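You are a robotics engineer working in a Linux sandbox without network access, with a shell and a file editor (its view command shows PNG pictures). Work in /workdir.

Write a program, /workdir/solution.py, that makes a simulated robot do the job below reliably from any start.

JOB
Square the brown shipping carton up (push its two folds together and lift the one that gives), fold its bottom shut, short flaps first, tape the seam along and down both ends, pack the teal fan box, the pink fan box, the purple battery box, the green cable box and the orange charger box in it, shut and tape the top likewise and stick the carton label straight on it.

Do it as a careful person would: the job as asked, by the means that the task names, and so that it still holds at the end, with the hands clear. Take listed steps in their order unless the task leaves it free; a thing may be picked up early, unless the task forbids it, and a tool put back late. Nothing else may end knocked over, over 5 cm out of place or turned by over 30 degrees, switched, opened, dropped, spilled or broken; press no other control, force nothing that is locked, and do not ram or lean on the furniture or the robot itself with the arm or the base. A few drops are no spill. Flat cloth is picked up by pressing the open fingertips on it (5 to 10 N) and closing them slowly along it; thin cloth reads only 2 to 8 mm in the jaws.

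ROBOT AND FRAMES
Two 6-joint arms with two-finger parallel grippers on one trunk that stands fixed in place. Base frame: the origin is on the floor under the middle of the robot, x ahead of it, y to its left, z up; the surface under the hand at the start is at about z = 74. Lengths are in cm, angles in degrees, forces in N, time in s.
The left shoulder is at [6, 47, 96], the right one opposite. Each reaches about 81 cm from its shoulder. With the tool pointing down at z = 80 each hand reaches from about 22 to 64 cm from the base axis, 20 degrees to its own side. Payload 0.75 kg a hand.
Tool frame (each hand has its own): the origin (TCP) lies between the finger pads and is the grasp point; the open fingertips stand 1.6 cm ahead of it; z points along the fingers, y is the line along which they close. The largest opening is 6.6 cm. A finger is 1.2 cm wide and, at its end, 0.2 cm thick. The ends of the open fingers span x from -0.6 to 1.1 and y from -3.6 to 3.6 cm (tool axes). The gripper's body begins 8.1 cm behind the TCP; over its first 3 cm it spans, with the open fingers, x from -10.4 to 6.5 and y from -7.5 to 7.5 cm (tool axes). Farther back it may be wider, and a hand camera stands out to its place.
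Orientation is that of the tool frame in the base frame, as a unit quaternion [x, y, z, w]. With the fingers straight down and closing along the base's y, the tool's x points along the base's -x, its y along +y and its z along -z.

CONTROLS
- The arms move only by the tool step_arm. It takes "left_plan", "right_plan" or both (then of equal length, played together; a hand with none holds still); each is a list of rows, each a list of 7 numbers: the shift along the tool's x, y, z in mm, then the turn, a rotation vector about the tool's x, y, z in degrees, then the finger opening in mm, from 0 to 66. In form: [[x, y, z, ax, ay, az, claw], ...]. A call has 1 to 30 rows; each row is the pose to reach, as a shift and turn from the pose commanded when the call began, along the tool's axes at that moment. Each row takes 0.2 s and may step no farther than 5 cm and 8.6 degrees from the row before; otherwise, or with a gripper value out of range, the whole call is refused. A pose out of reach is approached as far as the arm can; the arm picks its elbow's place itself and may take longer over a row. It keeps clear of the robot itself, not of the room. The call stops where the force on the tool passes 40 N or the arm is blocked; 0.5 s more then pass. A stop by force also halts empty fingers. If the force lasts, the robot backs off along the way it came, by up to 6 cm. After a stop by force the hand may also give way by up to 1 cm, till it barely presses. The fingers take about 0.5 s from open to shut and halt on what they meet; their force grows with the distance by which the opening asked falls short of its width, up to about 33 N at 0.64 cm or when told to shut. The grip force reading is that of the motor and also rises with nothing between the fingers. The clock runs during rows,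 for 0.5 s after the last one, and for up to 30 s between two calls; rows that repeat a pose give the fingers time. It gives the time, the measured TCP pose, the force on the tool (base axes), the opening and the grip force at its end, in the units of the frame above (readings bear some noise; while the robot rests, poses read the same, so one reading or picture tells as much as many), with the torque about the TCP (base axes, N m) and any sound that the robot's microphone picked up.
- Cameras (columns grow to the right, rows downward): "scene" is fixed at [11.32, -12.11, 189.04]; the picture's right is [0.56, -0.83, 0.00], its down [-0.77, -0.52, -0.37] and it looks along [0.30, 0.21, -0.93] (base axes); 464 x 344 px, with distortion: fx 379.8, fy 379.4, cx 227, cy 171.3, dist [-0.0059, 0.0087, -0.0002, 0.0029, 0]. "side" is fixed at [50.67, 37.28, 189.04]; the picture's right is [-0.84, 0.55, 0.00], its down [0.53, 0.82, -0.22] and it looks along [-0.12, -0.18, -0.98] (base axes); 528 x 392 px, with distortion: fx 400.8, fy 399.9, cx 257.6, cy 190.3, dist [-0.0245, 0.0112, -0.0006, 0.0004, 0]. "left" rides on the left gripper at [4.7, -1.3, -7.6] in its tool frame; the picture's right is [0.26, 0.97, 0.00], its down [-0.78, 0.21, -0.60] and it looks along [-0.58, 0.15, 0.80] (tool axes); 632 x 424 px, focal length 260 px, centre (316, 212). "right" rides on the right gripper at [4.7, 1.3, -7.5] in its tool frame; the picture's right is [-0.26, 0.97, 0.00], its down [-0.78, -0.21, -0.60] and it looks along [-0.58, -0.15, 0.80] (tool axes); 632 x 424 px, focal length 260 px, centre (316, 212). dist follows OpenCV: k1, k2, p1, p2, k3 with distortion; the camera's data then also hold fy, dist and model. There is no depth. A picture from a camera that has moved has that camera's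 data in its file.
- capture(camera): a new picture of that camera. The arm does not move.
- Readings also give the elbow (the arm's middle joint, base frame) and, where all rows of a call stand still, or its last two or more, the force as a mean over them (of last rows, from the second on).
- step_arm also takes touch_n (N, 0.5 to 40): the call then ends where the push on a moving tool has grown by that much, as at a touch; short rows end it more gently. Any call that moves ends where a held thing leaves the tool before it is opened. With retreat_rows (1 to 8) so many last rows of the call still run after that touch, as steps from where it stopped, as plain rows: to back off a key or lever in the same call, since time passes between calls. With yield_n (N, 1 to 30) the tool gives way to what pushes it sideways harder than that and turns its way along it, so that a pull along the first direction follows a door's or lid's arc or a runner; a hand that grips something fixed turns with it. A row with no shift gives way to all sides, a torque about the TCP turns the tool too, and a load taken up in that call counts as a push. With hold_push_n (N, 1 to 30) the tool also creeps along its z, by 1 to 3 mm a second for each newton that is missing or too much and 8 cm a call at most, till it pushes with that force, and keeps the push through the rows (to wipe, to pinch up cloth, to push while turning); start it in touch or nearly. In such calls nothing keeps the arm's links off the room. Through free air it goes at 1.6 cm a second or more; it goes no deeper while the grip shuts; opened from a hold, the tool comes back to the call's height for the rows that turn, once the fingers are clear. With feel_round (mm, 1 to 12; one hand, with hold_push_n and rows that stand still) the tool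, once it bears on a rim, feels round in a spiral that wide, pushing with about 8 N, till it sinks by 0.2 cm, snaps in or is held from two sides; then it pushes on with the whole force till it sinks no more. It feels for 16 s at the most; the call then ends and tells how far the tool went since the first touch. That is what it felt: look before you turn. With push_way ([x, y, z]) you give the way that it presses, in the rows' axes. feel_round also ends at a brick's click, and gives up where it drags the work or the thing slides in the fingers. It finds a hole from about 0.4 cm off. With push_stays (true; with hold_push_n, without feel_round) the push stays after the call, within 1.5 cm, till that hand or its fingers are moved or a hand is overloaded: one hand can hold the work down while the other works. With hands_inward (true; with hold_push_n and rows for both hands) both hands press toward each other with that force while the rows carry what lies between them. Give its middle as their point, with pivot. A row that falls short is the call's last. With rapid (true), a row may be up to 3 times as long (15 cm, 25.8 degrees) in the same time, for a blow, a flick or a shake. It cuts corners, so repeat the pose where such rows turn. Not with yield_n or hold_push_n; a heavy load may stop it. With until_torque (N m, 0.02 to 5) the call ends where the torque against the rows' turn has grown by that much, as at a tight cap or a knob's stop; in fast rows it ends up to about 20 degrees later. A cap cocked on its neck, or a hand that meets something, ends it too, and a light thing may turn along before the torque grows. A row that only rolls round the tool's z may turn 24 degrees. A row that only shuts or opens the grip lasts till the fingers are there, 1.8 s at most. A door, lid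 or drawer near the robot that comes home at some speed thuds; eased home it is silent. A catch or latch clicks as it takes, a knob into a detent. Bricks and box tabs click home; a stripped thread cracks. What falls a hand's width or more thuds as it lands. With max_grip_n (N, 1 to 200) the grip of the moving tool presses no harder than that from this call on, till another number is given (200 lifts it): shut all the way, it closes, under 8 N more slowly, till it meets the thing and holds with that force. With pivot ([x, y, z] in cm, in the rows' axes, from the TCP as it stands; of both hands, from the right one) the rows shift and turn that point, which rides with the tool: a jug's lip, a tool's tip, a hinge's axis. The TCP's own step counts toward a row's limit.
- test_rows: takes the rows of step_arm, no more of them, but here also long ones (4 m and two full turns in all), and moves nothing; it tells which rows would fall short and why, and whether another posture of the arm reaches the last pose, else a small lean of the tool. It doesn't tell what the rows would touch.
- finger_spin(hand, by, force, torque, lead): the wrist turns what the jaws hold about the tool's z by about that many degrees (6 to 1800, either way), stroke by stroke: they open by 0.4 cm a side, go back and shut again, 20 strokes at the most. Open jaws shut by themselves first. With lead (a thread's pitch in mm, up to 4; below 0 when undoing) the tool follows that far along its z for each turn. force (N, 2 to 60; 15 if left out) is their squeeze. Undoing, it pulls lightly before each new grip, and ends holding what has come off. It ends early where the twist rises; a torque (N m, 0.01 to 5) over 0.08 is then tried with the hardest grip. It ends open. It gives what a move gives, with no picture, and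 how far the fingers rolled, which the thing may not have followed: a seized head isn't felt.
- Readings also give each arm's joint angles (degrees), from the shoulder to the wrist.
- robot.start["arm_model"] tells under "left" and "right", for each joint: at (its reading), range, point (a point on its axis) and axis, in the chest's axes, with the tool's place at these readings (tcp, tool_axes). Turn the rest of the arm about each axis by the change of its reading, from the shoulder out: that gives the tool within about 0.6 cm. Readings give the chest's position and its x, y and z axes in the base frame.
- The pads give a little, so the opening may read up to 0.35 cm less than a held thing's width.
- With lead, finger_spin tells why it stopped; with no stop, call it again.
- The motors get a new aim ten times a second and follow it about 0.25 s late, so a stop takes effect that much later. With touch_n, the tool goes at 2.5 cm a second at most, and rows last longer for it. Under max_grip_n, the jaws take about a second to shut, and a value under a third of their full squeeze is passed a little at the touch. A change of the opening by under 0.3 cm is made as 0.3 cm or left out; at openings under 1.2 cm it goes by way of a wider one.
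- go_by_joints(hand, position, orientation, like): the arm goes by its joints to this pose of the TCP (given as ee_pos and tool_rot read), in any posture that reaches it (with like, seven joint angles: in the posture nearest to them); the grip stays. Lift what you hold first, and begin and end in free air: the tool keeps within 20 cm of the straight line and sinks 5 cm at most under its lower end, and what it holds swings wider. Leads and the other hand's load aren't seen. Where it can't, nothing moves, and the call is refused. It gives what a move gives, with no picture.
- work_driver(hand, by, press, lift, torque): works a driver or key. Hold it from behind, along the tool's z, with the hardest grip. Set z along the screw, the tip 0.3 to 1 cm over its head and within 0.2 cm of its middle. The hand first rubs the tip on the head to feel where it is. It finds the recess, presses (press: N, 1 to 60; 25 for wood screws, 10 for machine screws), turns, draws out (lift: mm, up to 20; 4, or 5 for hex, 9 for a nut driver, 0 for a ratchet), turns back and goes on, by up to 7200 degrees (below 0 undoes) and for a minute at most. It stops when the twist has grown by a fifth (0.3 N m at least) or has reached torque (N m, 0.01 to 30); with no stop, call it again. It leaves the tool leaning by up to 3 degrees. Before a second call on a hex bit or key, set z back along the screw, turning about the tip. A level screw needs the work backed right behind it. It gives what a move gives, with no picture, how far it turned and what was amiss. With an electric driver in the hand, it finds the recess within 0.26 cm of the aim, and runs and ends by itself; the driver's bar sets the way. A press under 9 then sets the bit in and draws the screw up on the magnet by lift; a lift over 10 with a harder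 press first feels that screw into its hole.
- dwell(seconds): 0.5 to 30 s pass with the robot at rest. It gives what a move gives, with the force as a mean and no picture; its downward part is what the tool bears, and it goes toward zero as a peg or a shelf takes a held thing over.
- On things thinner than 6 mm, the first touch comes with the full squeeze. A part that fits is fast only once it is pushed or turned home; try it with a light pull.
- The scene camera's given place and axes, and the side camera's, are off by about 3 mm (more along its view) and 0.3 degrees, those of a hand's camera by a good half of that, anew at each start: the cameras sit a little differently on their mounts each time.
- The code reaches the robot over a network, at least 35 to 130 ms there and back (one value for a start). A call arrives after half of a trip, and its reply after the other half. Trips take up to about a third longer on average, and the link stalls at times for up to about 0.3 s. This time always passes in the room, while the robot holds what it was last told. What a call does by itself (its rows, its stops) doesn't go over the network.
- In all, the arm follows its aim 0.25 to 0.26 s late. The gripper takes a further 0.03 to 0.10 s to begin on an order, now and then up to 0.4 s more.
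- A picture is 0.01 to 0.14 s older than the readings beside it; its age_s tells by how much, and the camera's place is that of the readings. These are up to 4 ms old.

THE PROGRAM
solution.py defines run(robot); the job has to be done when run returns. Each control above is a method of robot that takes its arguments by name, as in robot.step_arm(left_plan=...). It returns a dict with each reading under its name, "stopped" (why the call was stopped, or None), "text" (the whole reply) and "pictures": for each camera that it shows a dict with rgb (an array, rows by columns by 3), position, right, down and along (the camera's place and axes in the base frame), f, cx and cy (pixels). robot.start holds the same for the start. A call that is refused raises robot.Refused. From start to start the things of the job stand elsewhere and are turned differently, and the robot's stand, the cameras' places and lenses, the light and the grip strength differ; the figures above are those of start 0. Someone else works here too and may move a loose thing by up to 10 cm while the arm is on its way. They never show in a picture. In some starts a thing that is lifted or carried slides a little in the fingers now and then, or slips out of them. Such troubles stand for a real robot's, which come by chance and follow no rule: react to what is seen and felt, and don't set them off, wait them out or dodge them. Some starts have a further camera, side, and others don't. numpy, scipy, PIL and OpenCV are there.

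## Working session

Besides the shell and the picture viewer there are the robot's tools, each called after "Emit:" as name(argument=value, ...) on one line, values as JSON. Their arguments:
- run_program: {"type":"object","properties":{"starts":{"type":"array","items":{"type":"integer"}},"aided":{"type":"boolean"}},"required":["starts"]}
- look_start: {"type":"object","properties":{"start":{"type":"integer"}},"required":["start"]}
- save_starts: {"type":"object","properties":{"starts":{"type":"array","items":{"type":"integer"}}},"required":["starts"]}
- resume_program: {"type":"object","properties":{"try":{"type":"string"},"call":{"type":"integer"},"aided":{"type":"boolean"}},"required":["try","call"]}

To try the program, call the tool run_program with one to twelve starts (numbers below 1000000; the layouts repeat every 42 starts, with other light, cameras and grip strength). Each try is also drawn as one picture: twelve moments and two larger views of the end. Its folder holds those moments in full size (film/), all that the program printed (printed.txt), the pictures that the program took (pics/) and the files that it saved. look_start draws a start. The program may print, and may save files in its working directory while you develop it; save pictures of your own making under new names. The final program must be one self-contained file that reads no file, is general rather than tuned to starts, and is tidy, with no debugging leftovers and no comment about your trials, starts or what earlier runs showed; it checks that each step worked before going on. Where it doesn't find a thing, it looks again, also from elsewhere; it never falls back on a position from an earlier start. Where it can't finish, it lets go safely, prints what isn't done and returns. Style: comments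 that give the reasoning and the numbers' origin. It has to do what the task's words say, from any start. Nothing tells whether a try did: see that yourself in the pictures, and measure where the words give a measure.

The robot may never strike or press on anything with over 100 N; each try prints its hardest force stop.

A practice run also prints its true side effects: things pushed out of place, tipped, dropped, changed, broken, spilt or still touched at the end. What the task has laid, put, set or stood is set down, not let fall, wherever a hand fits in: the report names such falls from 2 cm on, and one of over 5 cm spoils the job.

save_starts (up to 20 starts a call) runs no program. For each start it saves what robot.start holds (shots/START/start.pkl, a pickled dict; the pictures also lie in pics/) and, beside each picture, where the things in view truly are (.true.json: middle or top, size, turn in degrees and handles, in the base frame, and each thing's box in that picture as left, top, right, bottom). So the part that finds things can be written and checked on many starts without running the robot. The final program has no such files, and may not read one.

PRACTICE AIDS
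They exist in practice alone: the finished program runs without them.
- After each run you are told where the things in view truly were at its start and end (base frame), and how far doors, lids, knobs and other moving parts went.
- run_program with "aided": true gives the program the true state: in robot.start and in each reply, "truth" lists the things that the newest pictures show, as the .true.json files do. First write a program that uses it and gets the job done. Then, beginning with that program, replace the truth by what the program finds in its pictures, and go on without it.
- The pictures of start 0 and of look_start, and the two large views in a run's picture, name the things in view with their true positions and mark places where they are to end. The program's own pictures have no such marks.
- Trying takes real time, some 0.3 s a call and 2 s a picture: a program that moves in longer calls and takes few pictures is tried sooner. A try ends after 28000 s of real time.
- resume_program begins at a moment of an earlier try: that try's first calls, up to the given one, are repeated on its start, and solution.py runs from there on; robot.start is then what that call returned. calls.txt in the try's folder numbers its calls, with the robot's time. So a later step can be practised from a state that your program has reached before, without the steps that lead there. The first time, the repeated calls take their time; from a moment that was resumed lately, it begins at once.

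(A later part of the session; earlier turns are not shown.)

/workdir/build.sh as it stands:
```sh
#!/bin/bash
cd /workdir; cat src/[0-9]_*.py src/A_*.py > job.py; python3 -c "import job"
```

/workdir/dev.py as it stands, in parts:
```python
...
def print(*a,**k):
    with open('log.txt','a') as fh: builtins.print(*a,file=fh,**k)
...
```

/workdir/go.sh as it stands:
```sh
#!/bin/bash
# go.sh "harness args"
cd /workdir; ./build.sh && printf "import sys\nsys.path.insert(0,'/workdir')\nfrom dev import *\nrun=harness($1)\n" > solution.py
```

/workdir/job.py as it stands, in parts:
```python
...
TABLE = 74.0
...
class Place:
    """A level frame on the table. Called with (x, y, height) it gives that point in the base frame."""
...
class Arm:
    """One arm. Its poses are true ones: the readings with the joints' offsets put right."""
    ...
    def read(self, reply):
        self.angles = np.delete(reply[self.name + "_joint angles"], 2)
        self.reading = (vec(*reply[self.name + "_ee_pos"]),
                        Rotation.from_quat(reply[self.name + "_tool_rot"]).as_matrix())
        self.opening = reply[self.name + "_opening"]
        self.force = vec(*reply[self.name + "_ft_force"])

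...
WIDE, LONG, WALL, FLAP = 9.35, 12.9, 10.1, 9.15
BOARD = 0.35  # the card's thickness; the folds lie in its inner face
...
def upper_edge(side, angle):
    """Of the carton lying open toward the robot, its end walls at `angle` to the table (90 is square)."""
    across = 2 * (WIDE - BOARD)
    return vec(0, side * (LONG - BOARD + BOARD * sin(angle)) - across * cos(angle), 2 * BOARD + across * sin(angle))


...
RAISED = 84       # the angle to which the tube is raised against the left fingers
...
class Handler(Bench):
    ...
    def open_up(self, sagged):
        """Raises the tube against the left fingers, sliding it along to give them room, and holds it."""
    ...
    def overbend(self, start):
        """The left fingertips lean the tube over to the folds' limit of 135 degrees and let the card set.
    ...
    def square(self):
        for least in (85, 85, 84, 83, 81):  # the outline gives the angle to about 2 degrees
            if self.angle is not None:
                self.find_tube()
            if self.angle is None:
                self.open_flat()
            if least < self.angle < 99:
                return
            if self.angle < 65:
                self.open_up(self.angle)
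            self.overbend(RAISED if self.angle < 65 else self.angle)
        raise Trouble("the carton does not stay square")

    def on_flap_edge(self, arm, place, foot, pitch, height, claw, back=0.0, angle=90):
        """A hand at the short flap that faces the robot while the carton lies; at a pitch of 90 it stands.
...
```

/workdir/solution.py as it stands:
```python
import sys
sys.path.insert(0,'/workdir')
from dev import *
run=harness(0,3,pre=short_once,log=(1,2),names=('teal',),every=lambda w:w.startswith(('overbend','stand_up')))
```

Emit:
run_program(starts=[252,212,249,294], aided=true)

```text
start 252: the program ran to its end; ended at 284 s after 151 calls; force stops 0; side effects: set carton back bottom is still touched; set carton front bottom is still touched; picture: runs/176_start252/film.png
truly, at the start (base frame, cm): teal fan box middle [38.7, 37.8, 77.3], turned -7.0 degrees; brown shipping carton inside top [36.4, 18.0, 83.3], turned -93.0 degrees; pink fan box middle [48.0, 48.9, 77.3], turned 175.0 degrees; purple battery box middle [23.4, 54.9, 75.2], turned -101.0 degrees; green cable box middle [45.4, 59.1, 75.2], turned 5.0 degrees; orange charger box middle [31.3, 58.6, 75.7], turned -82.0 degrees; carton label middle [45.5, -39.3, 81.5], turned -68.0 degrees; brown shipping carton back bottom flap middle [30.4, 0.3, 75.2], turned to 0.0 degrees (shut 90.0, open 0.0); brown shipping carton back wall middle [40.0, -0.2, 75.2], turned to 178.0 degrees (shut 90.0, open 0.0); brown shipping carton front bottom flap middle [31.3, 18.2, 74.2], turned to 0.0 degrees (shut 90.0, open 0.0); brown shipping carton left bottom flap middle [31.8, 21.7, 74.9], turned to 0.0 degrees (shut 90.0, open 0.0); brown shipping carton back top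 flap middle [49.6, -0.7, 75.2], turned to 0.0 degrees (shut 90.0, open 0.0); brown shipping carton left wall middle [41.1, 21.3, 74.9], turned to 2.0 degrees (shut 90.0, open 0.0); red tape gun middle [39.1, -21.9, 76.9], turned 2.0 degrees; brown shipping carton front top flap middle [50.5, 17.3, 74.2], turned to 0.0 degrees (shut 90.0, open 0.0); brown shipping carton left top flap middle [50.3, 20.8, 74.9], turned to 0.0 degrees (shut 90.0, open 0.0)
truly, at the end (base frame, cm): brown shipping carton middle [25.0, 4.5, 88.1], turned -86.0 degrees; teal fan box middle [38.7, 39.7, 77.3], turned -1.0 degrees; brown shipping carton inside top [34.2, 5.1, 92.6], turned -86.0 degrees; pink fan box middle [48.0, 48.9, 77.3], turned 175.0 degrees; purple battery box middle [23.4, 54.9, 75.2], turned -101.0 degrees; green cable box middle [45.4, 59.1, 75.2], turned 5.0 degrees; orange charger box middle [31.3, 58.6, 75.7], turned -82.0 degrees; carton label middle [45.5, -39.3, 81.5], turned -68.0 degrees; brown shipping carton left bottom flap middle [33.5, 13.0, 92.8], turned to 90.0 degrees (shut 90.0, open 0.0); brown shipping carton left wall middle [33.3, 17.6, 88.1], turned to 88.7 degrees (shut 90.0, open 0.0); brown shipping carton front bottom flap middle [29.6, 4.8, 93.2], turned to 90.3 degrees (shut 90.0, open 0.0); brown shipping carton back bottom flap middle [38.8, 5.1, 93.2], turned to 90.3 degrees (shut 90.0, open 0.0); brown shipping carton back wall middle [43.4, 5.4, 88.1], turned to 91.3 degrees (shut 90.0, open 0.0); brown shipping carton right bottom flap middle [34.8, -3.1, 92.8], turned to 90.0 degrees (shut 90.0, open 0.0); brown shipping carton left top flap middle [33.3, 17.6, 78.9], turned to 0.0 degrees (shut 90.0, open 0.0); brown shipping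 carton right wall middle [35.1, -7.7, 88.1], turned to 88.7 degrees (shut 90.0, open 0.0)
truly, parts that move: brown shipping carton back bottom flap turns from 90 (shut) to 0 (open) degrees: 0 at the start, -1.3 to 90.3 on the way, 90.3 at the end; brown shipping carton back wall turns from 90 (shut) to 0 (open) degrees: 178 at the start, 45 to 178 on the way, 91.3 at the end; brown shipping carton front bottom flap turns from 90 (shut) to 0 (open) degrees: 0 at the start, 0 to 90.3 on the way, 90.3 at the end; brown shipping carton left bottom flap turns from 90 (shut) to 0 (open) degrees: 0 at the start, -0.6 to 110 on the way, 90 at the end; brown shipping carton back top flap turns from 90 (shut) to 0 (open) degrees: 0 at the start, 0 to 0 on the way, 0 at the end; brown shipping carton left wall turns from 90 (shut) to 0 (open) degrees: 2 at the start, 2 to 135 on the way, 88.7 at the end; brown shipping carton front top flap turns from 90 (shut) to 0 (open) degrees: 0 at the start, -2.9 to 0.1 on the way, -1.6 at the end; brown shipping carton left top flap turns from 90 (shut) to 0 (open) degrees: 0 at the start, 0 to 0 on the way, 0 at the end

start 212: the program ran to its end; ended at 247 s after 140 calls; force stops 0; side effects: set carton back bottom is still touched; set carton front bottom is still touched; picture: runs/176_start212/film.png
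truly, at the start (base frame, cm): brown shipping carton middle [39.0, 14.0, 74.2], turned -90.0 degrees; teal fan box middle [48.0, 33.5, 77.3], turned 0.0 degrees; brown shipping carton inside top [34.5, 14.0, 83.3], turned -90.0 degrees; pink fan box middle [48.0, 43.0, 77.3], turned 2.0 degrees; purple battery box middle [31.0, 32.2, 75.2], turned 0.0 degrees; green cable box middle [31.0, 39.2, 75.2], turned -3.0 degrees; orange charger box middle [42.7, 51.8, 75.7], turned -175.0 degrees; carton label middle [49.5, -39.0, 81.5], turned -90.0 degrees; brown shipping carton back bottom flap middle [29.4, -4.0, 75.2], turned to 0.0 degrees (shut 90.0, open 0.0); brown shipping carton back wall middle [39.0, -4.0, 75.2], turned to 178.0 degrees (shut 90.0, open 0.0); brown shipping carton front bottom flap middle [29.4, 14.0, 74.2], turned to 0.0 degrees (shut 90.0, open 0.0); brown shipping carton left bottom flap middle [29.8, 17.5, 74.9], turned to 0.0 degrees (shut 90.0, open 0.0); brown shipping carton left wall middle [39.0, 17.5, 74.9], turned to 2.0 degrees (shut 90.0, open 0.0); brown shipping carton back top flap middle [48.6, -4.0, 75.2], turned to 0.0 degrees (shut 90.0, open 0.0); brown shipping carton front top flap middle [48.6, 14.0, 74.2], turned to 0.0 degrees (shut 90.0, open 0.0); brown shipping carton left top flap middle [48.2, 17.5, 74.9], turned to 0.0 degrees (shut 90.0, open 0.0)
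truly, at the end (base frame, cm): brown shipping carton middle [25.9, 4.1, 88.1], turned -86.0 degrees; teal fan box middle [48.0, 33.5, 77.3], turned 0.0 degrees; brown shipping carton inside top [35.0, 4.7, 92.6], turned -86.0 degrees; pink fan box middle [48.0, 43.0, 77.3], turned 2.0 degrees; purple battery box middle [31.0, 32.2, 75.2], turned 0.0 degrees; green cable box middle [31.0, 39.2, 75.2], turned -3.0 degrees; orange charger box middle [42.7, 51.8, 75.7], turned -175.0 degrees; carton label middle [49.5, -39.0, 81.5], turned -90.0 degrees; brown shipping carton left bottom flap middle [34.6, 13.2, 92.8], turned to 90.0 degrees (shut 90.0, open 0.0); brown shipping carton left wall middle [34.1, 17.7, 88.1], turned to 92.0 degrees (shut 90.0, open 0.0); brown shipping carton back bottom flap middle [39.6, 5.7, 93.2], turned to 90.3 degrees (shut 90.0, open 0.0); brown shipping carton front bottom flap middle [30.4, 4.4, 93.2], turned to 90.3 degrees (shut 90.0, open 0.0); brown shipping carton back wall middle [44.1, 6.0, 88.1], turned to 88.0 degrees (shut 90.0, open 0.0); brown shipping carton right bottom flap middle [35.4, -3.1, 92.8], turned to 90.0 degrees (shut 90.0, open 0.0); brown shipping carton left top flap middle [34.1, 17.7, 78.9], turned to -0.0 degrees (shut 90.0, open 0.0); brown shipping carton right wall middle [35.9, -7.6, 88.1], turned to 92.0 degrees (shut 90.0, open 0.0)
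truly, parts that move: brown shipping carton back bottom flap turns from 90 (shut) to 0 (open) degrees: 0 at the start, -1.5 to 90.3 on the way, 90.3 at the end; brown shipping carton back wall turns from 90 (shut) to 0 (open) degrees: 178 at the start, 45.4 to 178 on the way, 88 at the end; brown shipping carton front bottom flap turns from 90 (shut) to 0 (open) degrees: 0 at the start, 0 to 90.3 on the way, 90.3 at the end; brown shipping carton left bottom flap turns from 90 (shut) to 0 (open) degrees: 0 at the start, -0.3 to 110.1 on the way, 90 at the end; brown shipping carton left wall turns from 90 (shut) to 0 (open) degrees: 2 at the start, 2 to 134.6 on the way, 92 at the end; brown shipping carton back top flap turns from 90 (shut) to 0 (open) degrees: 0 at the start, 0 to 0 on the way, 0 at the end; brown shipping carton front top flap turns from 90 (shut) to 0 (open) degrees: 0 at the start, -2.1 to 1.3 on the way, -1.5 at the end; brown shipping carton left top flap turns from 90 (shut) to 0 (open) degrees: 0 at the start, 0 to 0 on the way, -0 at the end

start 249: the program ran to its end; ended at 228 s after 130 calls; force stops 0; side effects: set carton back bottom is still touched; set carton front bottom is still touched; picture: runs/176_start249/film.png
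truly, at the start (base frame, cm): brown shipping carton middle [30.8, 12.2, 74.2], turned -79.0 degrees; teal fan box middle [47.5, 32.4, 77.3], turned -171.0 degrees; brown shipping carton inside top [26.4, 11.4, 83.3], turned -79.0 degrees; pink fan box middle [48.0, 43.0, 77.3], turned 2.0 degrees; purple battery box middle [35.1, 54.5, 75.2], turned 20.0 degrees; green cable box middle [33.2, 36.1, 75.2], turned -80.0 degrees; orange charger box middle [45.2, 52.0, 75.7], turned -83.0 degrees; carton label middle [62.4, -36.9, 81.5], turned -122.0 degrees; brown shipping carton back wall middle [34.2, -5.5, 75.2], turned to 178.0 degrees (shut 90.0, open 0.0); brown shipping carton back bottom flap middle [24.7, -7.3, 75.2], turned to 0.0 degrees (shut 90.0, open 0.0); brown shipping carton front bottom flap middle [21.3, 10.4, 74.2], turned to 0.0 degrees (shut 90.0, open 0.0); brown shipping carton left wall middle [30.2, 15.6, 74.9], turned to 2.0 degrees (shut 90.0, open 0.0); brown shipping carton left bottom flap middle [21.1, 13.9, 74.9], turned to 0.0 degrees (shut 90.0, open 0.0); brown shipping carton back top flap middle [43.6, -3.7, 75.2], turned to 0.0 degrees (shut 90.0, open 0.0); brown shipping carton front top flap middle [40.3, 14.0, 74.2], turned to 0.0 degrees (shut 90.0, open 0.0); brown shipping carton left top flap middle [39.2, 17.4, 74.9], turned to 0.0 degrees (shut 90.0, open 0.0)
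truly, at the end (base frame, cm): brown shipping carton middle [26.0, 4.2, 88.1], turned -87.0 degrees; teal fan box middle [47.5, 32.4, 77.3], turned -171.0 degrees; brown shipping carton inside top [35.1, 4.8, 92.6], turned -87.0 degrees; pink fan box middle [48.0, 43.0, 77.3], turned 2.0 degrees; purple battery box middle [35.1, 54.5, 75.2], turned 20.0 degrees; green cable box middle [33.2, 36.1, 75.2], turned -80.0 degrees; orange charger box middle [45.2, 52.0, 75.7], turned -83.0 degrees; carton label middle [62.4, -36.9, 81.5], turned -122.0 degrees; brown shipping carton left bottom flap middle [34.7, 12.9, 92.8], turned to 90.0 degrees (shut 90.0, open 0.0); brown shipping carton left wall middle [34.4, 17.4, 88.1], turned to 89.9 degrees (shut 90.0, open 0.0); brown shipping carton back bottom flap middle [39.7, 5.0, 93.2], turned to 90.3 degrees (shut 90.0, open 0.0); brown shipping carton front bottom flap middle [30.5, 4.5, 93.2], turned to 90.3 degrees (shut 90.0, open 0.0); brown shipping carton back wall middle [44.3, 5.3, 88.1], turned to 90.1 degrees (shut 90.0, open 0.0); brown shipping carton right bottom flap middle [35.6, -3.3, 92.8], turned to 90.0 degrees (shut 90.0, open 0.0); brown shipping carton left top flap middle [34.4, 17.4, 78.9], turned to -0.0 degrees (shut 90.0, open 0.0); brown shipping carton right wall middle [35.9, -7.9, 88.1], turned to 89.9 degrees (shut 90.0, open 0.0)
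truly, parts that move: brown shipping carton back wall turns from 90 (shut) to 0 (open) degrees: 178 at the start, 45 to 178 on the way, 90.1 at the end; brown shipping carton back bottom flap turns from 90 (shut) to 0 (open) degrees: 0 at the start, -0.9 to 90.3 on the way, 90.3 at the end; brown shipping carton front bottom flap turns from 90 (shut) to 0 (open) degrees: 0 at the start, 0 to 90.3 on the way, 90.3 at the end; brown shipping carton left wall turns from 90 (shut) to 0 (open) degrees: 2 at the start, 2 to 135 on the way, 89.9 at the end; brown shipping carton left bottom flap turns from 90 (shut) to 0 (open) degrees: 0 at the start, -0.8 to 109.8 on the way, 90 at the end; brown shipping carton back top flap turns from 90 (shut) to 0 (open) degrees: 0 at the start, 0 to 0 on the way, 0 at the end; brown shipping carton front top flap turns from 90 (shut) to 0 (open) degrees: 0 at the start, -2.3 to 0.3 on the way, -1.4 at the end; brown shipping carton left top flap turns from 90 (shut) to 0 (open) degrees: 0 at the start, 0 to 0 on the way, -0 at the end

start 294: the program ran to its end; ended at 214 s after 122 calls; force stops 0; side effects: set carton back bottom is still touched; set carton front bottom is still touched; picture: runs/176_start294/film.png
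truly, at the start (base frame, cm): brown shipping carton middle [40.9, 17.8, 74.2], turned -93.0 degrees; teal fan box middle [38.7, 37.8, 77.3], turned -7.0 degrees; brown shipping carton inside top [36.4, 18.0, 83.3], turned -93.0 degrees; pink fan box middle [48.0, 48.9, 77.3], turned 175.0 degrees; purple battery box middle [23.4, 54.9, 75.2], turned -101.0 degrees; green cable box middle [45.4, 59.1, 75.2], turned 5.0 degrees; orange charger box middle [31.3, 58.6, 75.7], turned -82.0 degrees; carton label middle [45.5, -39.3, 81.5], turned -68.0 degrees; brown shipping carton back bottom flap middle [30.4, 0.3, 75.2], turned to 0.0 degrees (shut 90.0, open 0.0); brown shipping carton back wall middle [40.0, -0.2, 75.2], turned to 178.0 degrees (shut 90.0, open 0.0); brown shipping carton front bottom flap middle [31.3, 18.2, 74.2], turned to 0.0 degrees (shut 90.0, open 0.0); brown shipping carton back top flap middle [49.6, -0.7, 75.2], turned to 0.0 degrees (shut 90.0, open 0.0); brown shipping carton left bottom flap middle [31.8, 21.7, 74.9], turned to 0.0 degrees (shut 90.0, open 0.0); brown shipping carton left wall middle [41.1, 21.3, 74.9], turned to 2.0 degrees (shut 90.0, open 0.0); red tape gun middle [39.1, -21.9, 76.9], turned 2.0 degrees; brown shipping carton front top flap middle [50.5, 17.3, 74.2], turned to 0.0 degrees (shut 90.0, open 0.0)
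truly, at the end (base frame, cm): brown shipping carton middle [24.9, 4.3, 88.1], turned -86.0 degrees; teal fan box middle [38.5, 39.8, 77.3], turned -2.0 degrees; brown shipping carton inside top [34.0, 5.0, 92.6], turned -86.0 degrees; pink fan box middle [48.0, 48.9, 77.3], turned 175.0 degrees; purple battery box middle [23.4, 54.9, 75.2], turned -101.0 degrees; green cable box middle [45.4, 59.1, 75.2], turned 5.0 degrees; orange charger box middle [31.3, 58.6, 75.7], turned -82.0 degrees; carton label middle [45.5, -39.3, 81.5], turned -68.0 degrees; brown shipping carton left bottom flap middle [33.5, 13.3, 92.8], turned to 90.0 degrees (shut 90.0, open 0.0); brown shipping carton left wall middle [33.0, 17.8, 88.1], turned to 91.1 degrees (shut 90.0, open 0.0); brown shipping carton back bottom flap middle [38.6, 5.7, 93.2], turned to 90.3 degrees (shut 90.0, open 0.0); brown shipping carton front bottom flap middle [29.4, 4.6, 93.2], turned to 90.3 degrees (shut 90.0, open 0.0); brown shipping carton back wall middle [43.2, 6.1, 88.1], turned to 88.9 degrees (shut 90.0, open 0.0); brown shipping carton right bottom flap middle [34.5, -2.9, 92.8], turned to 90.0 degrees (shut 90.0, open 0.0); brown shipping carton left top flap middle [33.0, 17.8, 78.9], turned to 0.0 degrees (shut 90.0, open 0.0); brown shipping carton right wall middle [35.0, -7.5, 88.1], turned to 91.1 degrees (shut 90.0, open 0.0)
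truly, parts that move: brown shipping carton back bottom flap turns from 90 (shut) to 0 (open) degrees: 0 at the start, -0.8 to 90.3 on the way, 90.3 at the end; brown shipping carton back wall turns from 90 (shut) to 0 (open) degrees: 178 at the start, 45.7 to 178 on the way, 88.9 at the end; brown shipping carton front bottom flap turns from 90 (shut) to 0 (open) degrees: 0 at the start, 0 to 90.3 on the way, 90.3 at the end; brown shipping carton back top flap turns from 90 (shut) to 0 (open) degrees: 0 at the start, 0 to 0 on the way, 0 at the end; brown shipping carton left bottom flap turns from 90 (shut) to 0 (open) degrees: 0 at the start, -1.5 to 109.6 on the way, 90 at the end; brown shipping carton left wall turns from 90 (shut) to 0 (open) degrees: 2 at the start, 2 to 134.3 on the way, 91.1 at the end; brown shipping carton front top flap turns from 90 (shut) to 0 (open) degrees: 0 at the start, -2.5 to 0.9 on the way, -0.4 at the end; brown shipping carton left top flap turns from 90 (shut) to 0 (open) degrees: 0 at the start, 0 to 0 on the way, 0 at the end
```

```bash
cd /workdir && for d in runs/176_*; do echo "== $d"; grep -E "^tube|taken|overbend:117[47]|stand_up:1252|FAILED|==" $d/log.txt | sed 's/teal.*//' | cut -c1-170; done; cat runs/176_start252/log.txt | sed 's/teal.*//' | cut -c1-170 | tail -45
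```

```text
== runs/176_start212
== 0 finding the things: call 26 t=32 cpu=4 carton 38.4 4.8 0 | C[39.0 14.0 74.2]-90/0 bw178 lw2 rw2 
#58 overbend:1174 L e[0.3 0.0 -0.1] F[3 -3 1] o0.0 | bw55 ftf1 lw125 
#60 overbend:1177 L e[0.2 0.0 -0.5] F[1 -1 -3] o0.0 | bw111 ftf1 lw69 
taken as it is
tube [39.4  3.6  1.  68.1]
FAILED in 1 call 69 Trouble('test') C[39.9 3.7 74.2]-89/0 bw111 lw69 rw69 
tube [39.4  3.6  0.9 68.2]
#83 overbend:1174 L e[0.1 -0.0 -0.3] F[4 -3 -2] o0.0 | C[39.5 6.4 74.2]-90/0 bw119 ftf1 lw61 
#85 overbend:1177 L e[0.1 -0.1 -0.4] F[1 -2 -2] o0.0 | C[39.5 6.4 74.2]-90/0 bw119 ftf1 lw61 
tube [39.   6.2  0.4 60.7]
#101 overbend:1174 L e[0.1 -0.0 -0.1] F[4 -3 0] o0.0 | C[39.6 0.7 74.7]-91/2 bw46 lw134 rw134 
#103 overbend:1177 L e[0.0 -0.1 -0.3] F[1 -2 -3] o0.0 | C[39.6 0.7 74.2]-91/0 
tube [39.1  0.6 -1.  92.8]
== 1 squaring the carton: call 108 t=178 cpu=5 carton 39.1 0.6 -1 | C[39.6 0.7 74.2]-91/0 
tube [39.1  0.7 -1.  92.8]
#112 stand_up:1252 L e[0.1 0.0 0.1] F[-0 2 1] o0.3 R e[0.0 0.0 0.0] F[0 -2 0] o0.3 | C[39.6 0.7 74.2]-92/0 rbf-1 
== 2 standing it bottom up: call 121 t=201 cpu=1 carton 33.6 3.9 0 | C[25.0 4.0 88.1]-90/90 bbf-2 
== 3 folding the bottom shut: call 140 t=247 cpu=1 carton 33.8 3.8 0 | C[25.9 4.1 88.1]-86/90 
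== runs/176_start249
== 0 finding the things: call 26 t=34 cpu=5 carton 32.2 3.5 12 | C[30.8 12.2 74.2]-79/0 bw178 lw2 rw2 
#66 overbend:1174 L e[0.3 -0.1 0.1] F[4 -5 -0] o0.0 | bw55 lw125 
#68 overbend:1177 L e[0.1 0.1 -0.3] F[0 1 -3] o0.0 | bw110 lw70 
taken as it is
tube [33.2  3.3  3.1 71.1]
FAILED in 1 call 77 Trouble('test') C[33.8 3.3 74.2]-87/0 bw111 lw69 rw69 
tube [33.2  3.3  3.  71.1]
#91 overbend:1174 L e[0.4 -0.1 0.3] F[2 -2 3] o0.0 | C[33.9 2.8 74.3]-87/1 bw45 lw135 rw135 
#93 overbend:1177 L e[-0.0 -0.1 -0.3] F[0 0 -3] o0.0 | C[34.1 2.7 74.2]-87/0 bw86 lw94 rw94 
tube [33.4  3.   2.2 93.4]
== 1 squaring the carton: call 98 t=156 cpu=6 carton 33.4 3.0 2 | C[34.1 2.7 74.2]-87/0 bw86 lw94 rw94 
tube [33.4  3.   2.2 93.4]
#102 stand_up:1252 L e[0.1 -0.0 -0.0] F[-1 -2 1] o0.2 R e[0.2 0.0 0.0] F[0 1 0] o0.3 | C[34.4 2.9 74.2]-88/0 bw87 lbf-1 lw93 rw93 
== 2 standing it bottom up: call 111 t=180 cpu=1 carton 33.8 4.0 -0 | C[25.3 4.0 88.1]-90/90 bbf-1 lbf1 rbf-1 
== 3 folding the bottom shut: call 130 t=228 cpu=1 carton 34.1 4.2 -0 | C[26.0 4.2 88.1]-87/90 
== runs/176_start252
== 0 finding the things: call 26 t=34 cpu=4 carton 40.3 8.4 -3 | C[40.9 17.8 74.2]-93/0 bw178 lw2 rw2 
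#59 overbend:1174 L e[0.3 -0.0 -0.2] F[5 -5 0] o0.0 | bw55 lw125 rw125 
#61 overbend:1177 L e[0.2 -0.1 -0.3] F[-1 2 -3] o0.0 | bw112 lw68 rw68 
taken as it is
tube [40.8  3.4 -3.2 66.8]
FAILED in 1 call 70 Trouble('test') C[40.9 3.8 74.2]-93/0 bw112 lw68 rw68 
tube [40.8  3.4 -3.2 66.7]
#84 overbend:1174 L e[0.5 0.0 -0.1] F[5 -3 -1] o0.0 | C[40.6 5.8 74.2]-93/0 bw118 lw62 rw62 
#86 overbend:1177 L e[0.3 0.0 -0.7] F[-2 3 -2] o0.0 | C[40.6 5.8 74.2]-93/0 bw118 lw62 rw62 
tube [40.6  5.4 -3.6 61. ]
#102 overbend:1174 L e[0.2 0.2 0.0] F[4 -2 0] o0.0 | C[40.4 0.8 75.7]-94/7 bw51 lw129 rw129 
#104 overbend:1177 L e[0.0 0.0 -0.7] F[-2 2 -3] o0.0 | C[40.4 0.7 74.2]-94/0 bw99 lw81 rw81 
tube [40.3  0.3 -4.  80.7]
#112 overbend:1174 L e[-0.1 0.3 -0.2] F[4 -3 1] o0.0 | C[40.5 0.7 74.6]-94/2 bw45 lw135 rw135 
#114 overbend:1177 L e[-0.1 -0.1 -0.1] F[-6 6 -2] o0.0 | C[40.5 0.7 74.2]-94/0 
tube [40.5  0.5 -3.7 92.8]
== 1 squaring the carton: call 119 t=213 cpu=6 carton 40.5 0.5 -4 | C[40.5 0.7 74.2]-94/0 
tube [40.5  0.5 -3.7 92.8]
#123 stand_up:1252 L e[0.2 -0.1 -0.2] F[-0 2 1] o0.2 R e[-0.1 0.2 -0.1] F[0 -4 3] o0.3 | C[40.5 0.7 74.2]-94/0 rbf-1 
== 2 standing it bottom up: call 132 t=237 cpu=1 carton 33.4 4.1 0 | C[24.4 4.2 88.1]-90/90 bbf-1 
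== 3 folding the bottom shut: call 151 t=284 cpu=1 carton 33.6 4.0 0 | C[25.0 4.5 88.1]-86/90 
== runs/176_start294
== 0 finding the things: call 26 t=33 cpu=5 carton 40.3 8.5 -2 | C[40.9 17.8 74.2]-93/0 bw178 lw2 rw2 
#58 overbend:1174 L e[0.4 0.1 -0.1] F[5 -4 1] o0.0 | bw56 lw124 rw124 
#60 overbend:1177 L e[0.3 0.0 -0.4] F[1 -1 -3] o0.0 | bw113 lw67 rw67 
taken as it is
tube [41.1  3.4 -2.4 65.5]
FAILED in 1 call 69 Trouble('test') C[41.3 3.8 74.2]-92/0 bw113 lw67 rw67 
tube [41.1  3.3 -2.3 65.8]
#83 overbend:1174 L e[0.3 0.4 0.2] F[5 -1 1] o0.0 | C[41.3 4.3 74.2]-93/0 bw46 ftf1 lw134 rw134 
#85 overbend:1177 L e[-0.1 0.1 -0.6] F[-2 1 -2] o0.0 | C[41.3 4.2 74.2]-93/0 
tube [41.2  4.  -3.4 91.6]
== 1 squaring the carton: call 90 t=144 cpu=5 carton 41.2 4.0 -3 | C[41.3 4.2 74.2]-93/0 
tube [41.2  4.  -3.4 91.6]
#94 stand_up:1252 L e[0.0 -0.1 0.1] F[-0 0 -0] o0.2 R e[0.1 -0.1 0.0] F[-0 -2 3] o0.3 | C[41.3 4.1 74.2]-93/0 lbf-2 rbf-2 
== 2 standing it bottom up: call 103 t=168 cpu=1 carton 33.6 3.9 0 | C[24.5 4.2 88.1]-89/90 bbf-1 
== 3 folding the bottom shut: call 122 t=214 cpu=1 carton 33.8 3.7 0 | C[24.9 4.3 88.1]-86/90 
   ! 36 {'stopped in row 5 (left hand)': 'the force on the tool changed by as much as was asked; the c'} [('41.8 31.6 75.7', '-0 -0 2'), ('39.2 -13.5 77.7', '2 1 0')]
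   ! 37 {'stopped in row 15 (right hand)': 'the force on the tool changed by as much as was asked; the c'} [('41.7 31.6 75.7', '-2 1 -0'), ('39.8 -12.7 75.9', '0 0 1')]
   ! 38 {'stopped in row 8 (right hand)': 'the force on the tool changed by as much as was asked; the c'} [('41.7 31.6 75.7', '-1 0 1'), ('40.0 -12.7 75.7', '-1 -1 0')]
   ! 39 {'stopped in row 8 (right hand)': 'the force on the tool changed by as much as was asked; the c'} [('41.7 31.6 75.7', '-2 1 -0'), ('40.0 -12.7 75.7', '-3 -4 1')]
level [-0.1 -0.3]
apart 43.37343723948476
apart 43.16382194541965
apart 40.071863674936516
#55 overbend:1166 L e[-0.3 0.0 -0.0] F[-5 6 -2] o0.0 | bw96 lw84 rw84 
#56 overbend:1167 L e[0.2 0.3 -0.4] F[1 -2 11] o0.0 | bw96 lw84 rw84 
#57 overbend:1169 L e[0.3 0.7 -0.5] F[3 -0 8] o0.0 R e[0.1 -0.2 -0.3] F[-4 -6 6] o6.6 | bw78 lw102 rw102 
#58 overbend:1173 R e[0.3 -0.1 -0.5] F[6 5 0] o6.6 | bw79 lw101 rw101 
#59 overbend:1174 L e[0.3 -0.0 -0.2] F[5 -5 0] o0.0 | bw55 lw125 rw125 
#61 overbend:1177 L e[0.2 -0.1 -0.3] F[-1 2 -3] o0.0 | bw112 lw68 rw68 
taken as it is
tube [40.8  3.4 -3.2 66.8]
FAILED in 1 call 70 Trouble('test') C[40.9 3.8 74.2]-93/0 bw112 lw68 rw68 
While squaring the carton, test.
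tube [40.8  3.4 -3.2 66.7]
#82 overbend:1166 L e[-0.4 -0.1 -0.4] F[-6 8 -2] o0.0 | C[40.9 3.8 74.2]-93/0 bw112 lw68 rw68 
#83 overbend:1167 L e[0.2 -0.1 -0.5] F[6 -8 9] o0.0 | C[40.9 3.8 74.2]-93/0 bw114 lw66 rw66 
#84 overbend:1174 L e[0.5 0.0 -0.1] F[5 -3 -1] o0.0 | C[40.6 5.8 74.2]-93/0 bw118 lw62 rw62 
#86 overbend:1177 L e[0.3 0.0 -0.7] F[-2 3 -2] o0.0 | C[40.6 5.8 74.2]-93/0 bw118 lw62 rw62 
tube [40.6  5.4 -3.6 61. ]
#98 overbend:1166 L e[-0.2 -0.1 0.1] F[-6 5 -2] o0.0 | C[40.6 0.2 74.2]-93/0 bw82 lw98 rw98 
#99 overbend:1167 L e[0.1 0.3 -0.6] F[1 0 6] o0.0 | C[40.6 0.2 74.2]-93/0 bw82 lw98 rw98 
#100 overbend:1169 L e[-0.2 0.4 -1.5] F[5 -5 0] o0.0 R e[-0.1 -0.4 -1.1] F[-5 -5 0] o6.6 | C[40.7 0.5 74.2]-93/0 bw66 lw114 rw114 
#101 overbend:1173 R e[0.6 0.0 -0.5] F[4 4 0] o6.6 | C[40.7 0.5 74.2]-93/0 bw67 lw113 rw113 
#102 overbend:1174 L e[0.2 0.2 0.0] F[4 -2 0] o0.0 | C[40.4 0.8 75.7]-94/7 bw51 lw129 rw129 
#104 overbend:1177 L e[0.0 0.0 -0.7] F[-2 2 -3] o0.0 | C[40.4 0.7 74.2]-94/0 bw99 lw81 rw81 
tube [40.3  0.3 -4.  80.7]
#110 overbend:1166 L e[0.0 -0.0 -0.8] F[-5 8 -3] o0.0 | C[40.4 0.7 74.2]-94/0 bw99 lw81 rw81 
#111 overbend:1167 L e[-0.2 -0.2 -0.5] F[5 -7 11] o0.0 | C[40.4 0.7 74.2]-94/0 bw100 lw80 rw80 
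#112 overbend:1174 L e[-0.1 0.3 -0.2] F[4 -3 1] o0.0 | C[40.5 0.7 74.6]-94/2 bw45 lw135 rw135 
#114 overbend:1177 L e[-0.1 -0.1 -0.1] F[-6 6 -2] o0.0 | C[40.5 0.7 74.2]-94/0 
tube [40.5  0.5 -3.7 92.8]
== 1 squaring the carton: call 119 t=213 cpu=6 carton 40.5 0.5 -4 | C[40.5 0.7 74.2]-94/0 
tube [40.5  0.5 -3.7 92.8]
#123 stand_up:1252 L e[0.2 -0.1 -0.2] F[-0 2 1] o0.2 R e[-0.1 0.2 -0.1] F[0 -4 3] o0.3 | C[40.5 0.7 74.2]-94/0 rbf-1 
#126 stand_up:1258 L e[0.1 -0.0 -0.0] F[-2 0 1] o4.0 R e[0.0 0.2 0.1] F[2 3 1] o4.1 | C[24.4 4.2 88.1]-90/90 bbf-1 
#127 stand_up:1259 L e[-0.2 -0.2 0.1] F[3 -4 1] o4.0 R e[-0.1 0.2 -0.1] F[4 6 1] o4.1 | C[24.4 4.2 88.1]-90/90 bbf-1 
headstand 81413.04907507089 57473.83692851054
== 2 standing it bottom up: call 132 t=237 cpu=1 carton 33.4 4.1 0 | C[24.4 4.2 88.1]-90/90 bbf-1 
creased Place(x=np.float64(33.50150119245854), y=np.float64(4.056211581307855), yaw=np.float64(-0.11941586658866754)) Place(x=np.float64(33.60985125382623), y=np.float64(
== 3 folding the bottom shut: call 151 t=284 cpu=1 carton 33.6 4.0 0 | C[25.0 4.5 88.1]-86/90 
```

```bash
cd /workdir && python3 - <<'E'
p='src/5_carton.py'; s=open(p).read()
old='''            if self.angle < 65:
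                self.open_up(self.angle)
            self.overbend(RAISED if self.angle < 65 else self.angle)
'''
new='''            if self.angle < 75:  # so far from upright, one hand on top would only slide it along
                self.open_up(self.angle)
                self.overbend(RAISED)
            else:
                self.overbend(self.angle)
'''
assert old in s
open(p,'w').write(s.replace(old,new))
E
./go.sh "0,2,pre=short_once,log=(1,2),names=('teal',),every=lambda w:w.startswith(('overbend','stand_up','open_up'))"
python3 - <<'E'
import sys; sys.path.insert(0,'/workdir')
from job import *
h=Handler.__new__(Handler); h.dip=3
for a in (81.5,90,94):
    for n in ('left','right'):
        arm=Arm(n); p=h.on_flap_edge(arm,Place(0,0),0,0,0,0,0,a).point
        e=upper_edge(arm.side,a); share=(p[2]-TABLE)/e[2]
        print(a,n,'aim y',round(p[1],2),'wall middle y there',round(arm.side*(LONG-BOARD/2)+share*(e[1]-arm.side*LONG),2))
E
```

```text
81.5 left aim y 10.32 wall middle y there 10.41
81.5 right aim y -15.13 wall middle y there -15.03
90 left aim y 12.72 wall middle y there 12.72
90 right aim y -12.72 wall middle y there -12.73
94 left aim y 13.86 wall middle y there 13.82
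94 right aim y -11.59 wall middle y there -11.63
```

Emit:
run_program(starts=[252,212,249,294], aided=true)

```text
start 252: the program ran to its end; ended at 211 s after 122 calls; force stops 0; side effects: none; picture: runs/177_start252/film.png
truly, at the start (base frame, cm): teal fan box middle [38.7, 37.8, 77.3], turned -7.0 degrees; brown shipping carton inside top [36.4, 18.0, 83.3], turned -93.0 degrees; pink fan box middle [48.0, 48.9, 77.3], turned 175.0 degrees; purple battery box middle [23.4, 54.9, 75.2], turned -101.0 degrees; green cable box middle [45.4, 59.1, 75.2], turned 5.0 degrees; orange charger box middle [31.3, 58.6, 75.7], turned -82.0 degrees; carton label middle [45.5, -39.3, 81.5], turned -68.0 degrees; brown shipping carton back bottom flap middle [30.4, 0.3, 75.2], turned to 0.0 degrees (shut 90.0, open 0.0); brown shipping carton back wall middle [40.0, -0.2, 75.2], turned to 178.0 degrees (shut 90.0, open 0.0); brown shipping carton front bottom flap middle [31.3, 18.2, 74.2], turned to 0.0 degrees (shut 90.0, open 0.0); brown shipping carton left bottom flap middle [31.8, 21.7, 74.9], turned to 0.0 degrees (shut 90.0, open 0.0); brown shipping carton back top flap middle [49.6, -0.7, 75.2], turned to 0.0 degrees (shut 90.0, open 0.0); brown shipping carton left wall middle [41.1, 21.3, 74.9], turned to 2.0 degrees (shut 90.0, open 0.0); red tape gun middle [39.1, -21.9, 76.9], turned 2.0 degrees; brown shipping carton front top flap middle [50.5, 17.3, 74.2], turned to 0.0 degrees (shut 90.0, open 0.0); brown shipping carton left top flap middle [50.3, 20.8, 74.9], turned to 0.0 degrees (shut 90.0, open 0.0)
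truly, at the end (base frame, cm): brown shipping carton middle [24.6, 3.8, 88.1], turned -87.0 degrees; teal fan box middle [38.7, 39.7, 77.3], turned 0.0 degrees; brown shipping carton inside top [33.8, 4.3, 92.6], turned -87.0 degrees; pink fan box middle [48.0, 48.9, 77.3], turned 175.0 degrees; purple battery box middle [23.4, 54.9, 75.2], turned -101.0 degrees; green cable box middle [45.4, 59.1, 75.2], turned 5.0 degrees; orange charger box middle [31.3, 58.6, 75.7], turned -82.0 degrees; carton label middle [45.5, -39.3, 81.5], turned -68.0 degrees; brown shipping carton right bottom flap middle [34.3, -8.8, 97.4], turned to 0.8 degrees (shut 90.0, open 0.0); brown shipping carton left bottom flap middle [33.2, 16.6, 97.4], turned to -1.5 degrees (shut 90.0, open 0.0); brown shipping carton right wall middle [34.4, -8.9, 88.1], turned to 87.1 degrees (shut 90.0, open 0.0); brown shipping carton left wall middle [33.2, 16.5, 88.1], turned to 87.1 degrees (shut 90.0, open 0.0); brown shipping carton front bottom flap middle [24.7, 3.9, 97.8], turned to 0.7 degrees (shut 90.0, open 0.0); brown shipping carton back bottom flap middle [43.1, 3.8, 97.8], turned to -1.5 degrees (shut 90.0, open 0.0); brown shipping carton right top flap middle [34.3, -8.9, 78.9], turned to -0.0 degrees (shut 90.0, open 0.0); brown shipping carton left top flap middle [33.2, 16.5, 78.9], turned to 0.0 degrees (shut 90.0, open 0.0)
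truly, parts that move: brown shipping carton back bottom flap turns from 90 (shut) to 0 (open) degrees: 0 at the start, -1.5 to 0.1 on the way, -1.5 at the end; brown shipping carton back wall turns from 90 (shut) to 0 (open) degrees: 178 at the start, 45 to 178 on the way, 92.9 at the end; brown shipping carton front bottom flap turns from 90 (shut) to 0 (open) degrees: 0 at the start, 0 to 0.8 on the way, 0.7 at the end; brown shipping carton left bottom flap turns from 90 (shut) to 0 (open) degrees: 0 at the start, -1.5 to 0.2 on the way, -1.5 at the end; brown shipping carton back top flap turns from 90 (shut) to 0 (open) degrees: 0 at the start, 0 to 0.1 on the way, 0.1 at the end; brown shipping carton left wall turns from 90 (shut) to 0 (open) degrees: 2 at the start, 2 to 135 on the way, 87.1 at the end; brown shipping carton front top flap turns from 90 (shut) to 0 (open) degrees: 0 at the start, 0 to 0.1 on the way, 0.1 at the end; brown shipping carton left top flap turns from 90 (shut) to 0 (open) degrees: 0 at the start, 0 to 0 on the way, 0 at the end

start 212: the program ran to its end; ended at 199 s after 121 calls; force stops 0; side effects: none; picture: runs/177_start212/film.png
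truly, at the start (base frame, cm): brown shipping carton middle [39.0, 14.0, 74.2], turned -90.0 degrees; teal fan box middle [48.0, 33.5, 77.3], turned 0.0 degrees; brown shipping carton inside top [34.5, 14.0, 83.3], turned -90.0 degrees; pink fan box middle [48.0, 43.0, 77.3], turned 2.0 degrees; purple battery box middle [31.0, 32.2, 75.2], turned 0.0 degrees; green cable box middle [31.0, 39.2, 75.2], turned -3.0 degrees; orange charger box middle [42.7, 51.8, 75.7], turned -175.0 degrees; carton label middle [49.5, -39.0, 81.5], turned -90.0 degrees; brown shipping carton back bottom flap middle [29.4, -4.0, 75.2], turned to 0.0 degrees (shut 90.0, open 0.0); brown shipping carton back wall middle [39.0, -4.0, 75.2], turned to 178.0 degrees (shut 90.0, open 0.0); brown shipping carton front bottom flap middle [29.4, 14.0, 74.2], turned to 0.0 degrees (shut 90.0, open 0.0); brown shipping carton left bottom flap middle [29.8, 17.5, 74.9], turned to 0.0 degrees (shut 90.0, open 0.0); brown shipping carton left wall middle [39.0, 17.5, 74.9], turned to 2.0 degrees (shut 90.0, open 0.0); brown shipping carton back top flap middle [48.6, -4.0, 75.2], turned to 0.0 degrees (shut 90.0, open 0.0); brown shipping carton front top flap middle [48.6, 14.0, 74.2], turned to 0.0 degrees (shut 90.0, open 0.0); brown shipping carton left top flap middle [48.2, 17.5, 74.9], turned to 0.0 degrees (shut 90.0, open 0.0)
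truly, at the end (base frame, cm): brown shipping carton middle [25.0, 4.1, 88.1], turned -90.0 degrees; teal fan box middle [48.1, 33.5, 77.3], turned 0.0 degrees; brown shipping carton inside top [34.1, 4.0, 92.6], turned -90.0 degrees; pink fan box middle [48.0, 43.0, 77.3], turned 2.0 degrees; purple battery box middle [31.0, 32.2, 75.2], turned 0.0 degrees; green cable box middle [31.0, 39.2, 75.2], turned -3.0 degrees; orange charger box middle [42.7, 51.8, 75.7], turned -175.0 degrees; carton label middle [49.5, -39.0, 81.5], turned -90.0 degrees; brown shipping carton right bottom flap middle [34.1, -8.6, 97.4], turned to -0.0 degrees (shut 90.0, open 0.0); brown shipping carton left bottom flap middle [34.2, 16.7, 97.4], turned to 0.3 degrees (shut 90.0, open 0.0); brown shipping carton right wall middle [34.1, -8.6, 88.1], turned to 90.1 degrees (shut 90.0, open 0.0); brown shipping carton left wall middle [34.2, 16.7, 88.1], turned to 90.1 degrees (shut 90.0, open 0.0); brown shipping carton front bottom flap middle [25.0, 4.1, 97.8], turned to 0.2 degrees (shut 90.0, open 0.0); brown shipping carton back bottom flap middle [43.4, 4.1, 97.8], turned to -1.0 degrees (shut 90.0, open 0.0); brown shipping carton right top flap middle [34.1, -8.6, 78.9], turned to 0.0 degrees (shut 90.0, open 0.0); brown shipping carton left top flap middle [34.2, 16.7, 78.9], turned to -0.0 degrees (shut 90.0, open 0.0)
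truly, parts that move: brown shipping carton back bottom flap turns from 90 (shut) to 0 (open) degrees: 0 at the start, -1 to 0 on the way, -1 at the end; brown shipping carton back wall turns from 90 (shut) to 0 (open) degrees: 178 at the start, 45 to 178 on the way, 89.9 at the end; brown shipping carton front bottom flap turns from 90 (shut) to 0 (open) degrees: 0 at the start, 0 to 0.2 on the way, 0.2 at the end; brown shipping carton left bottom flap turns from 90 (shut) to 0 (open) degrees: 0 at the start, -0.5 to 0.3 on the way, 0.3 at the end; brown shipping carton left wall turns from 90 (shut) to 0 (open) degrees: 2 at the start, 2 to 135 on the way, 90.1 at the end; brown shipping carton back top flap turns from 90 (shut) to 0 (open) degrees: 0 at the start, 0 to 0 on the way, 0 at the end; brown shipping carton front top flap turns from 90 (shut) to 0 (open) degrees: 0 at the start, 0 to 0.7 on the way, 0.6 at the end; brown shipping carton left top flap turns from 90 (shut) to 0 (open) degrees: 0 at the start, 0 to 0 on the way, -0 at the end

start 249: the program ran to its end; ended at 172 s after 122 calls; force stops 2, the hardest at 46 N; side effects: none; picture: runs/177_start249/film.png
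truly, at the start (base frame, cm): brown shipping carton middle [30.8, 12.2, 74.2], turned -79.0 degrees; teal fan box middle [47.5, 32.4, 77.3], turned -171.0 degrees; brown shipping carton inside top [26.4, 11.4, 83.3], turned -79.0 degrees; pink fan box middle [48.0, 43.0, 77.3], turned 2.0 degrees; purple battery box middle [35.1, 54.5, 75.2], turned 20.0 degrees; green cable box middle [33.2, 36.1, 75.2], turned -80.0 degrees; orange charger box middle [45.2, 52.0, 75.7], turned -83.0 degrees; carton label middle [62.4, -36.9, 81.5], turned -122.0 degrees; brown shipping carton back wall middle [34.2, -5.5, 75.2], turned to 178.0 degrees (shut 90.0, open 0.0); brown shipping carton back bottom flap middle [24.7, -7.3, 75.2], turned to 0.0 degrees (shut 90.0, open 0.0); brown shipping carton front bottom flap middle [21.3, 10.4, 74.2], turned to 0.0 degrees (shut 90.0, open 0.0); brown shipping carton left wall middle [30.2, 15.6, 74.9], turned to 2.0 degrees (shut 90.0, open 0.0); brown shipping carton left bottom flap middle [21.1, 13.9, 74.9], turned to 0.0 degrees (shut 90.0, open 0.0); brown shipping carton back top flap middle [43.6, -3.7, 75.2], turned to 0.0 degrees (shut 90.0, open 0.0); brown shipping carton front top flap middle [40.3, 14.0, 74.2], turned to 0.0 degrees (shut 90.0, open 0.0); brown shipping carton left top flap middle [39.2, 17.4, 74.9], turned to 0.0 degrees (shut 90.0, open 0.0)
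truly, at the end (base frame, cm): brown shipping carton middle [34.3, 8.9, 74.2], turned -83.0 degrees; teal fan box middle [47.5, 32.4, 77.3], turned -171.0 degrees; pink fan box middle [48.0, 43.0, 77.3], turned 2.0 degrees; purple battery box middle [35.1, 54.5, 75.2], turned 20.0 degrees; green cable box middle [33.2, 36.1, 75.2], turned -80.0 degrees; orange charger box middle [45.2, 52.0, 75.7], turned -83.0 degrees; carton label middle [62.4, -36.9, 81.5], turned -122.0 degrees; brown shipping carton back bottom flap middle [25.5, 1.0, 91.2], turned to 0.1 degrees (shut 90.0, open 0.0); brown shipping carton left wall middle [33.2, 18.1, 82.8], turned to 67.6 degrees (shut 90.0, open 0.0); brown shipping carton left bottom flap middle [24.0, 17.0, 82.8], turned to 0.0 degrees (shut 90.0, open 0.0); brown shipping carton right bottom flap middle [27.0, -8.2, 82.6], turned to 0.0 degrees (shut 90.0, open 0.0); brown shipping carton back wall middle [35.1, 2.1, 91.2], turned to 112.4 degrees (shut 90.0, open 0.0); brown shipping carton right wall middle [36.2, -7.1, 82.6], turned to 67.6 degrees (shut 90.0, open 0.0); brown shipping carton left top flap middle [42.4, 19.2, 82.8], turned to 0.0 degrees (shut 90.0, open 0.0); brown shipping carton back top flap middle [44.7, 3.2, 91.2], turned to 0.1 degrees (shut 90.0, open 0.0); brown shipping carton right top flap middle [45.4, -6.0, 82.6], turned to 0.0 degrees (shut 90.0, open 0.0)
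truly, parts that move: brown shipping carton back wall turns from 90 (shut) to 0 (open) degrees: 178 at the start, 54.2 to 178 on the way, 112.4 at the end; brown shipping carton back bottom flap turns from 90 (shut) to 0 (open) degrees: 0 at the start, 0 to 0.1 on the way, 0.1 at the end; brown shipping carton front bottom flap turns from 90 (shut) to 0 (open) degrees: 0 at the start, 0 to 0.1 on the way, 0.1 at the end; brown shipping carton left wall turns from 90 (shut) to 0 (open) degrees: 2 at the start, 2 to 125.8 on the way, 67.6 at the end; brown shipping carton left bottom flap turns from 90 (shut) to 0 (open) degrees: 0 at the start, 0 to 0 on the way, 0 at the end; brown shipping carton back top flap turns from 90 (shut) to 0 (open) degrees: 0 at the start, 0 to 0.1 on the way, 0.1 at the end; brown shipping carton front top flap turns from 90 (shut) to 0 (open) degrees: 0 at the start, 0 to 0.3 on the way, 0.3 at the end; brown shipping carton left top flap turns from 90 (shut) to 0 (open) degrees: 0 at the start, 0 to 0 on the way, 0 at the end

start 294: the program ran to its end; ended at 181 s after 112 calls; force stops 0; side effects: none; picture: runs/177_start294/film.png
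truly, at the start (base frame, cm): brown shipping carton middle [40.9, 17.8, 74.2], turned -93.0 degrees; teal fan box middle [38.7, 37.8, 77.3], turned -7.0 degrees; brown shipping carton inside top [36.4, 18.0, 83.3], turned -93.0 degrees; pink fan box middle [48.0, 48.9, 77.3], turned 175.0 degrees; purple battery box middle [23.4, 54.9, 75.2], turned -101.0 degrees; green cable box middle [45.4, 59.1, 75.2], turned 5.0 degrees; orange charger box middle [31.3, 58.6, 75.7], turned -82.0 degrees; carton label middle [45.5, -39.3, 81.5], turned -68.0 degrees; brown shipping carton back bottom flap middle [30.4, 0.3, 75.2], turned to 0.0 degrees (shut 90.0, open 0.0); brown shipping carton back wall middle [40.0, -0.2, 75.2], turned to 178.0 degrees (shut 90.0, open 0.0); brown shipping carton front bottom flap middle [31.3, 18.2, 74.2], turned to 0.0 degrees (shut 90.0, open 0.0); brown shipping carton back top flap middle [49.6, -0.7, 75.2], turned to 0.0 degrees (shut 90.0, open 0.0); brown shipping carton left bottom flap middle [31.8, 21.7, 74.9], turned to 0.0 degrees (shut 90.0, open 0.0); brown shipping carton left wall middle [41.1, 21.3, 74.9], turned to 2.0 degrees (shut 90.0, open 0.0); red tape gun middle [39.1, -21.9, 76.9], turned 2.0 degrees; brown shipping carton front top flap middle [50.5, 17.3, 74.2], turned to 0.0 degrees (shut 90.0, open 0.0)
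truly, at the end (base frame, cm): brown shipping carton middle [24.3, 4.5, 88.1], turned -91.0 degrees; teal fan box middle [38.5, 39.8, 77.3], turned -1.0 degrees; brown shipping carton inside top [33.5, 4.4, 92.6], turned -91.0 degrees; pink fan box middle [48.0, 48.9, 77.3], turned 175.0 degrees; purple battery box middle [23.4, 54.9, 75.2], turned -101.0 degrees; green cable box middle [45.4, 59.1, 75.2], turned 5.0 degrees; orange charger box middle [31.3, 58.6, 75.7], turned -82.0 degrees; carton label middle [45.5, -39.3, 81.5], turned -68.0 degrees; brown shipping carton left bottom flap middle [33.6, 17.2, 97.4], turned to -0.3 degrees (shut 90.0, open 0.0); brown shipping carton right bottom flap middle [33.4, -8.2, 97.4], turned to -0.2 degrees (shut 90.0, open 0.0); brown shipping carton left wall middle [33.6, 17.1, 88.1], turned to 90.5 degrees (shut 90.0, open 0.0); brown shipping carton right wall middle [33.4, -8.2, 88.1], turned to 90.5 degrees (shut 90.0, open 0.0); brown shipping carton front bottom flap middle [24.3, 4.5, 97.8], turned to 0.1 degrees (shut 90.0, open 0.0); brown shipping carton back bottom flap middle [42.8, 4.5, 97.8], turned to -1.3 degrees (shut 90.0, open 0.0); brown shipping carton right top flap middle [33.4, -8.2, 78.9], turned to 0.1 degrees (shut 90.0, open 0.0); brown shipping carton left top flap middle [33.6, 17.1, 78.9], turned to -0.0 degrees (shut 90.0, open 0.0)
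truly, parts that move: brown shipping carton back bottom flap turns from 90 (shut) to 0 (open) degrees: 0 at the start, -1.3 to 0 on the way, -1.3 at the end; brown shipping carton back wall turns from 90 (shut) to 0 (open) degrees: 178 at the start, 47.1 to 178 on the way, 89.5 at the end; brown shipping carton front bottom flap turns from 90 (shut) to 0 (open) degrees: 0 at the start, 0 to 0.1 on the way, 0.1 at the end; brown shipping carton back top flap turns from 90 (shut) to 0 (open) degrees: 0 at the start, 0 to 0 on the way, 0 at the end; brown shipping carton left bottom flap turns from 90 (shut) to 0 (open) degrees: 0 at the start, -1.8 to 0 on the way, -0.3 at the end; brown shipping carton left wall turns from 90 (shut) to 0 (open) degrees: 2 at the start, 2 to 132.9 on the way, 90.5 at the end; brown shipping carton front top flap turns from 90 (shut) to 0 (open) degrees: 0 at the start, 0 to 0.2 on the way, 0.2 at the end; brown shipping carton left top flap turns from 90 (shut) to 0 (open) degrees: 0 at the start, 0 to 0 on the way, -0 at the end
```

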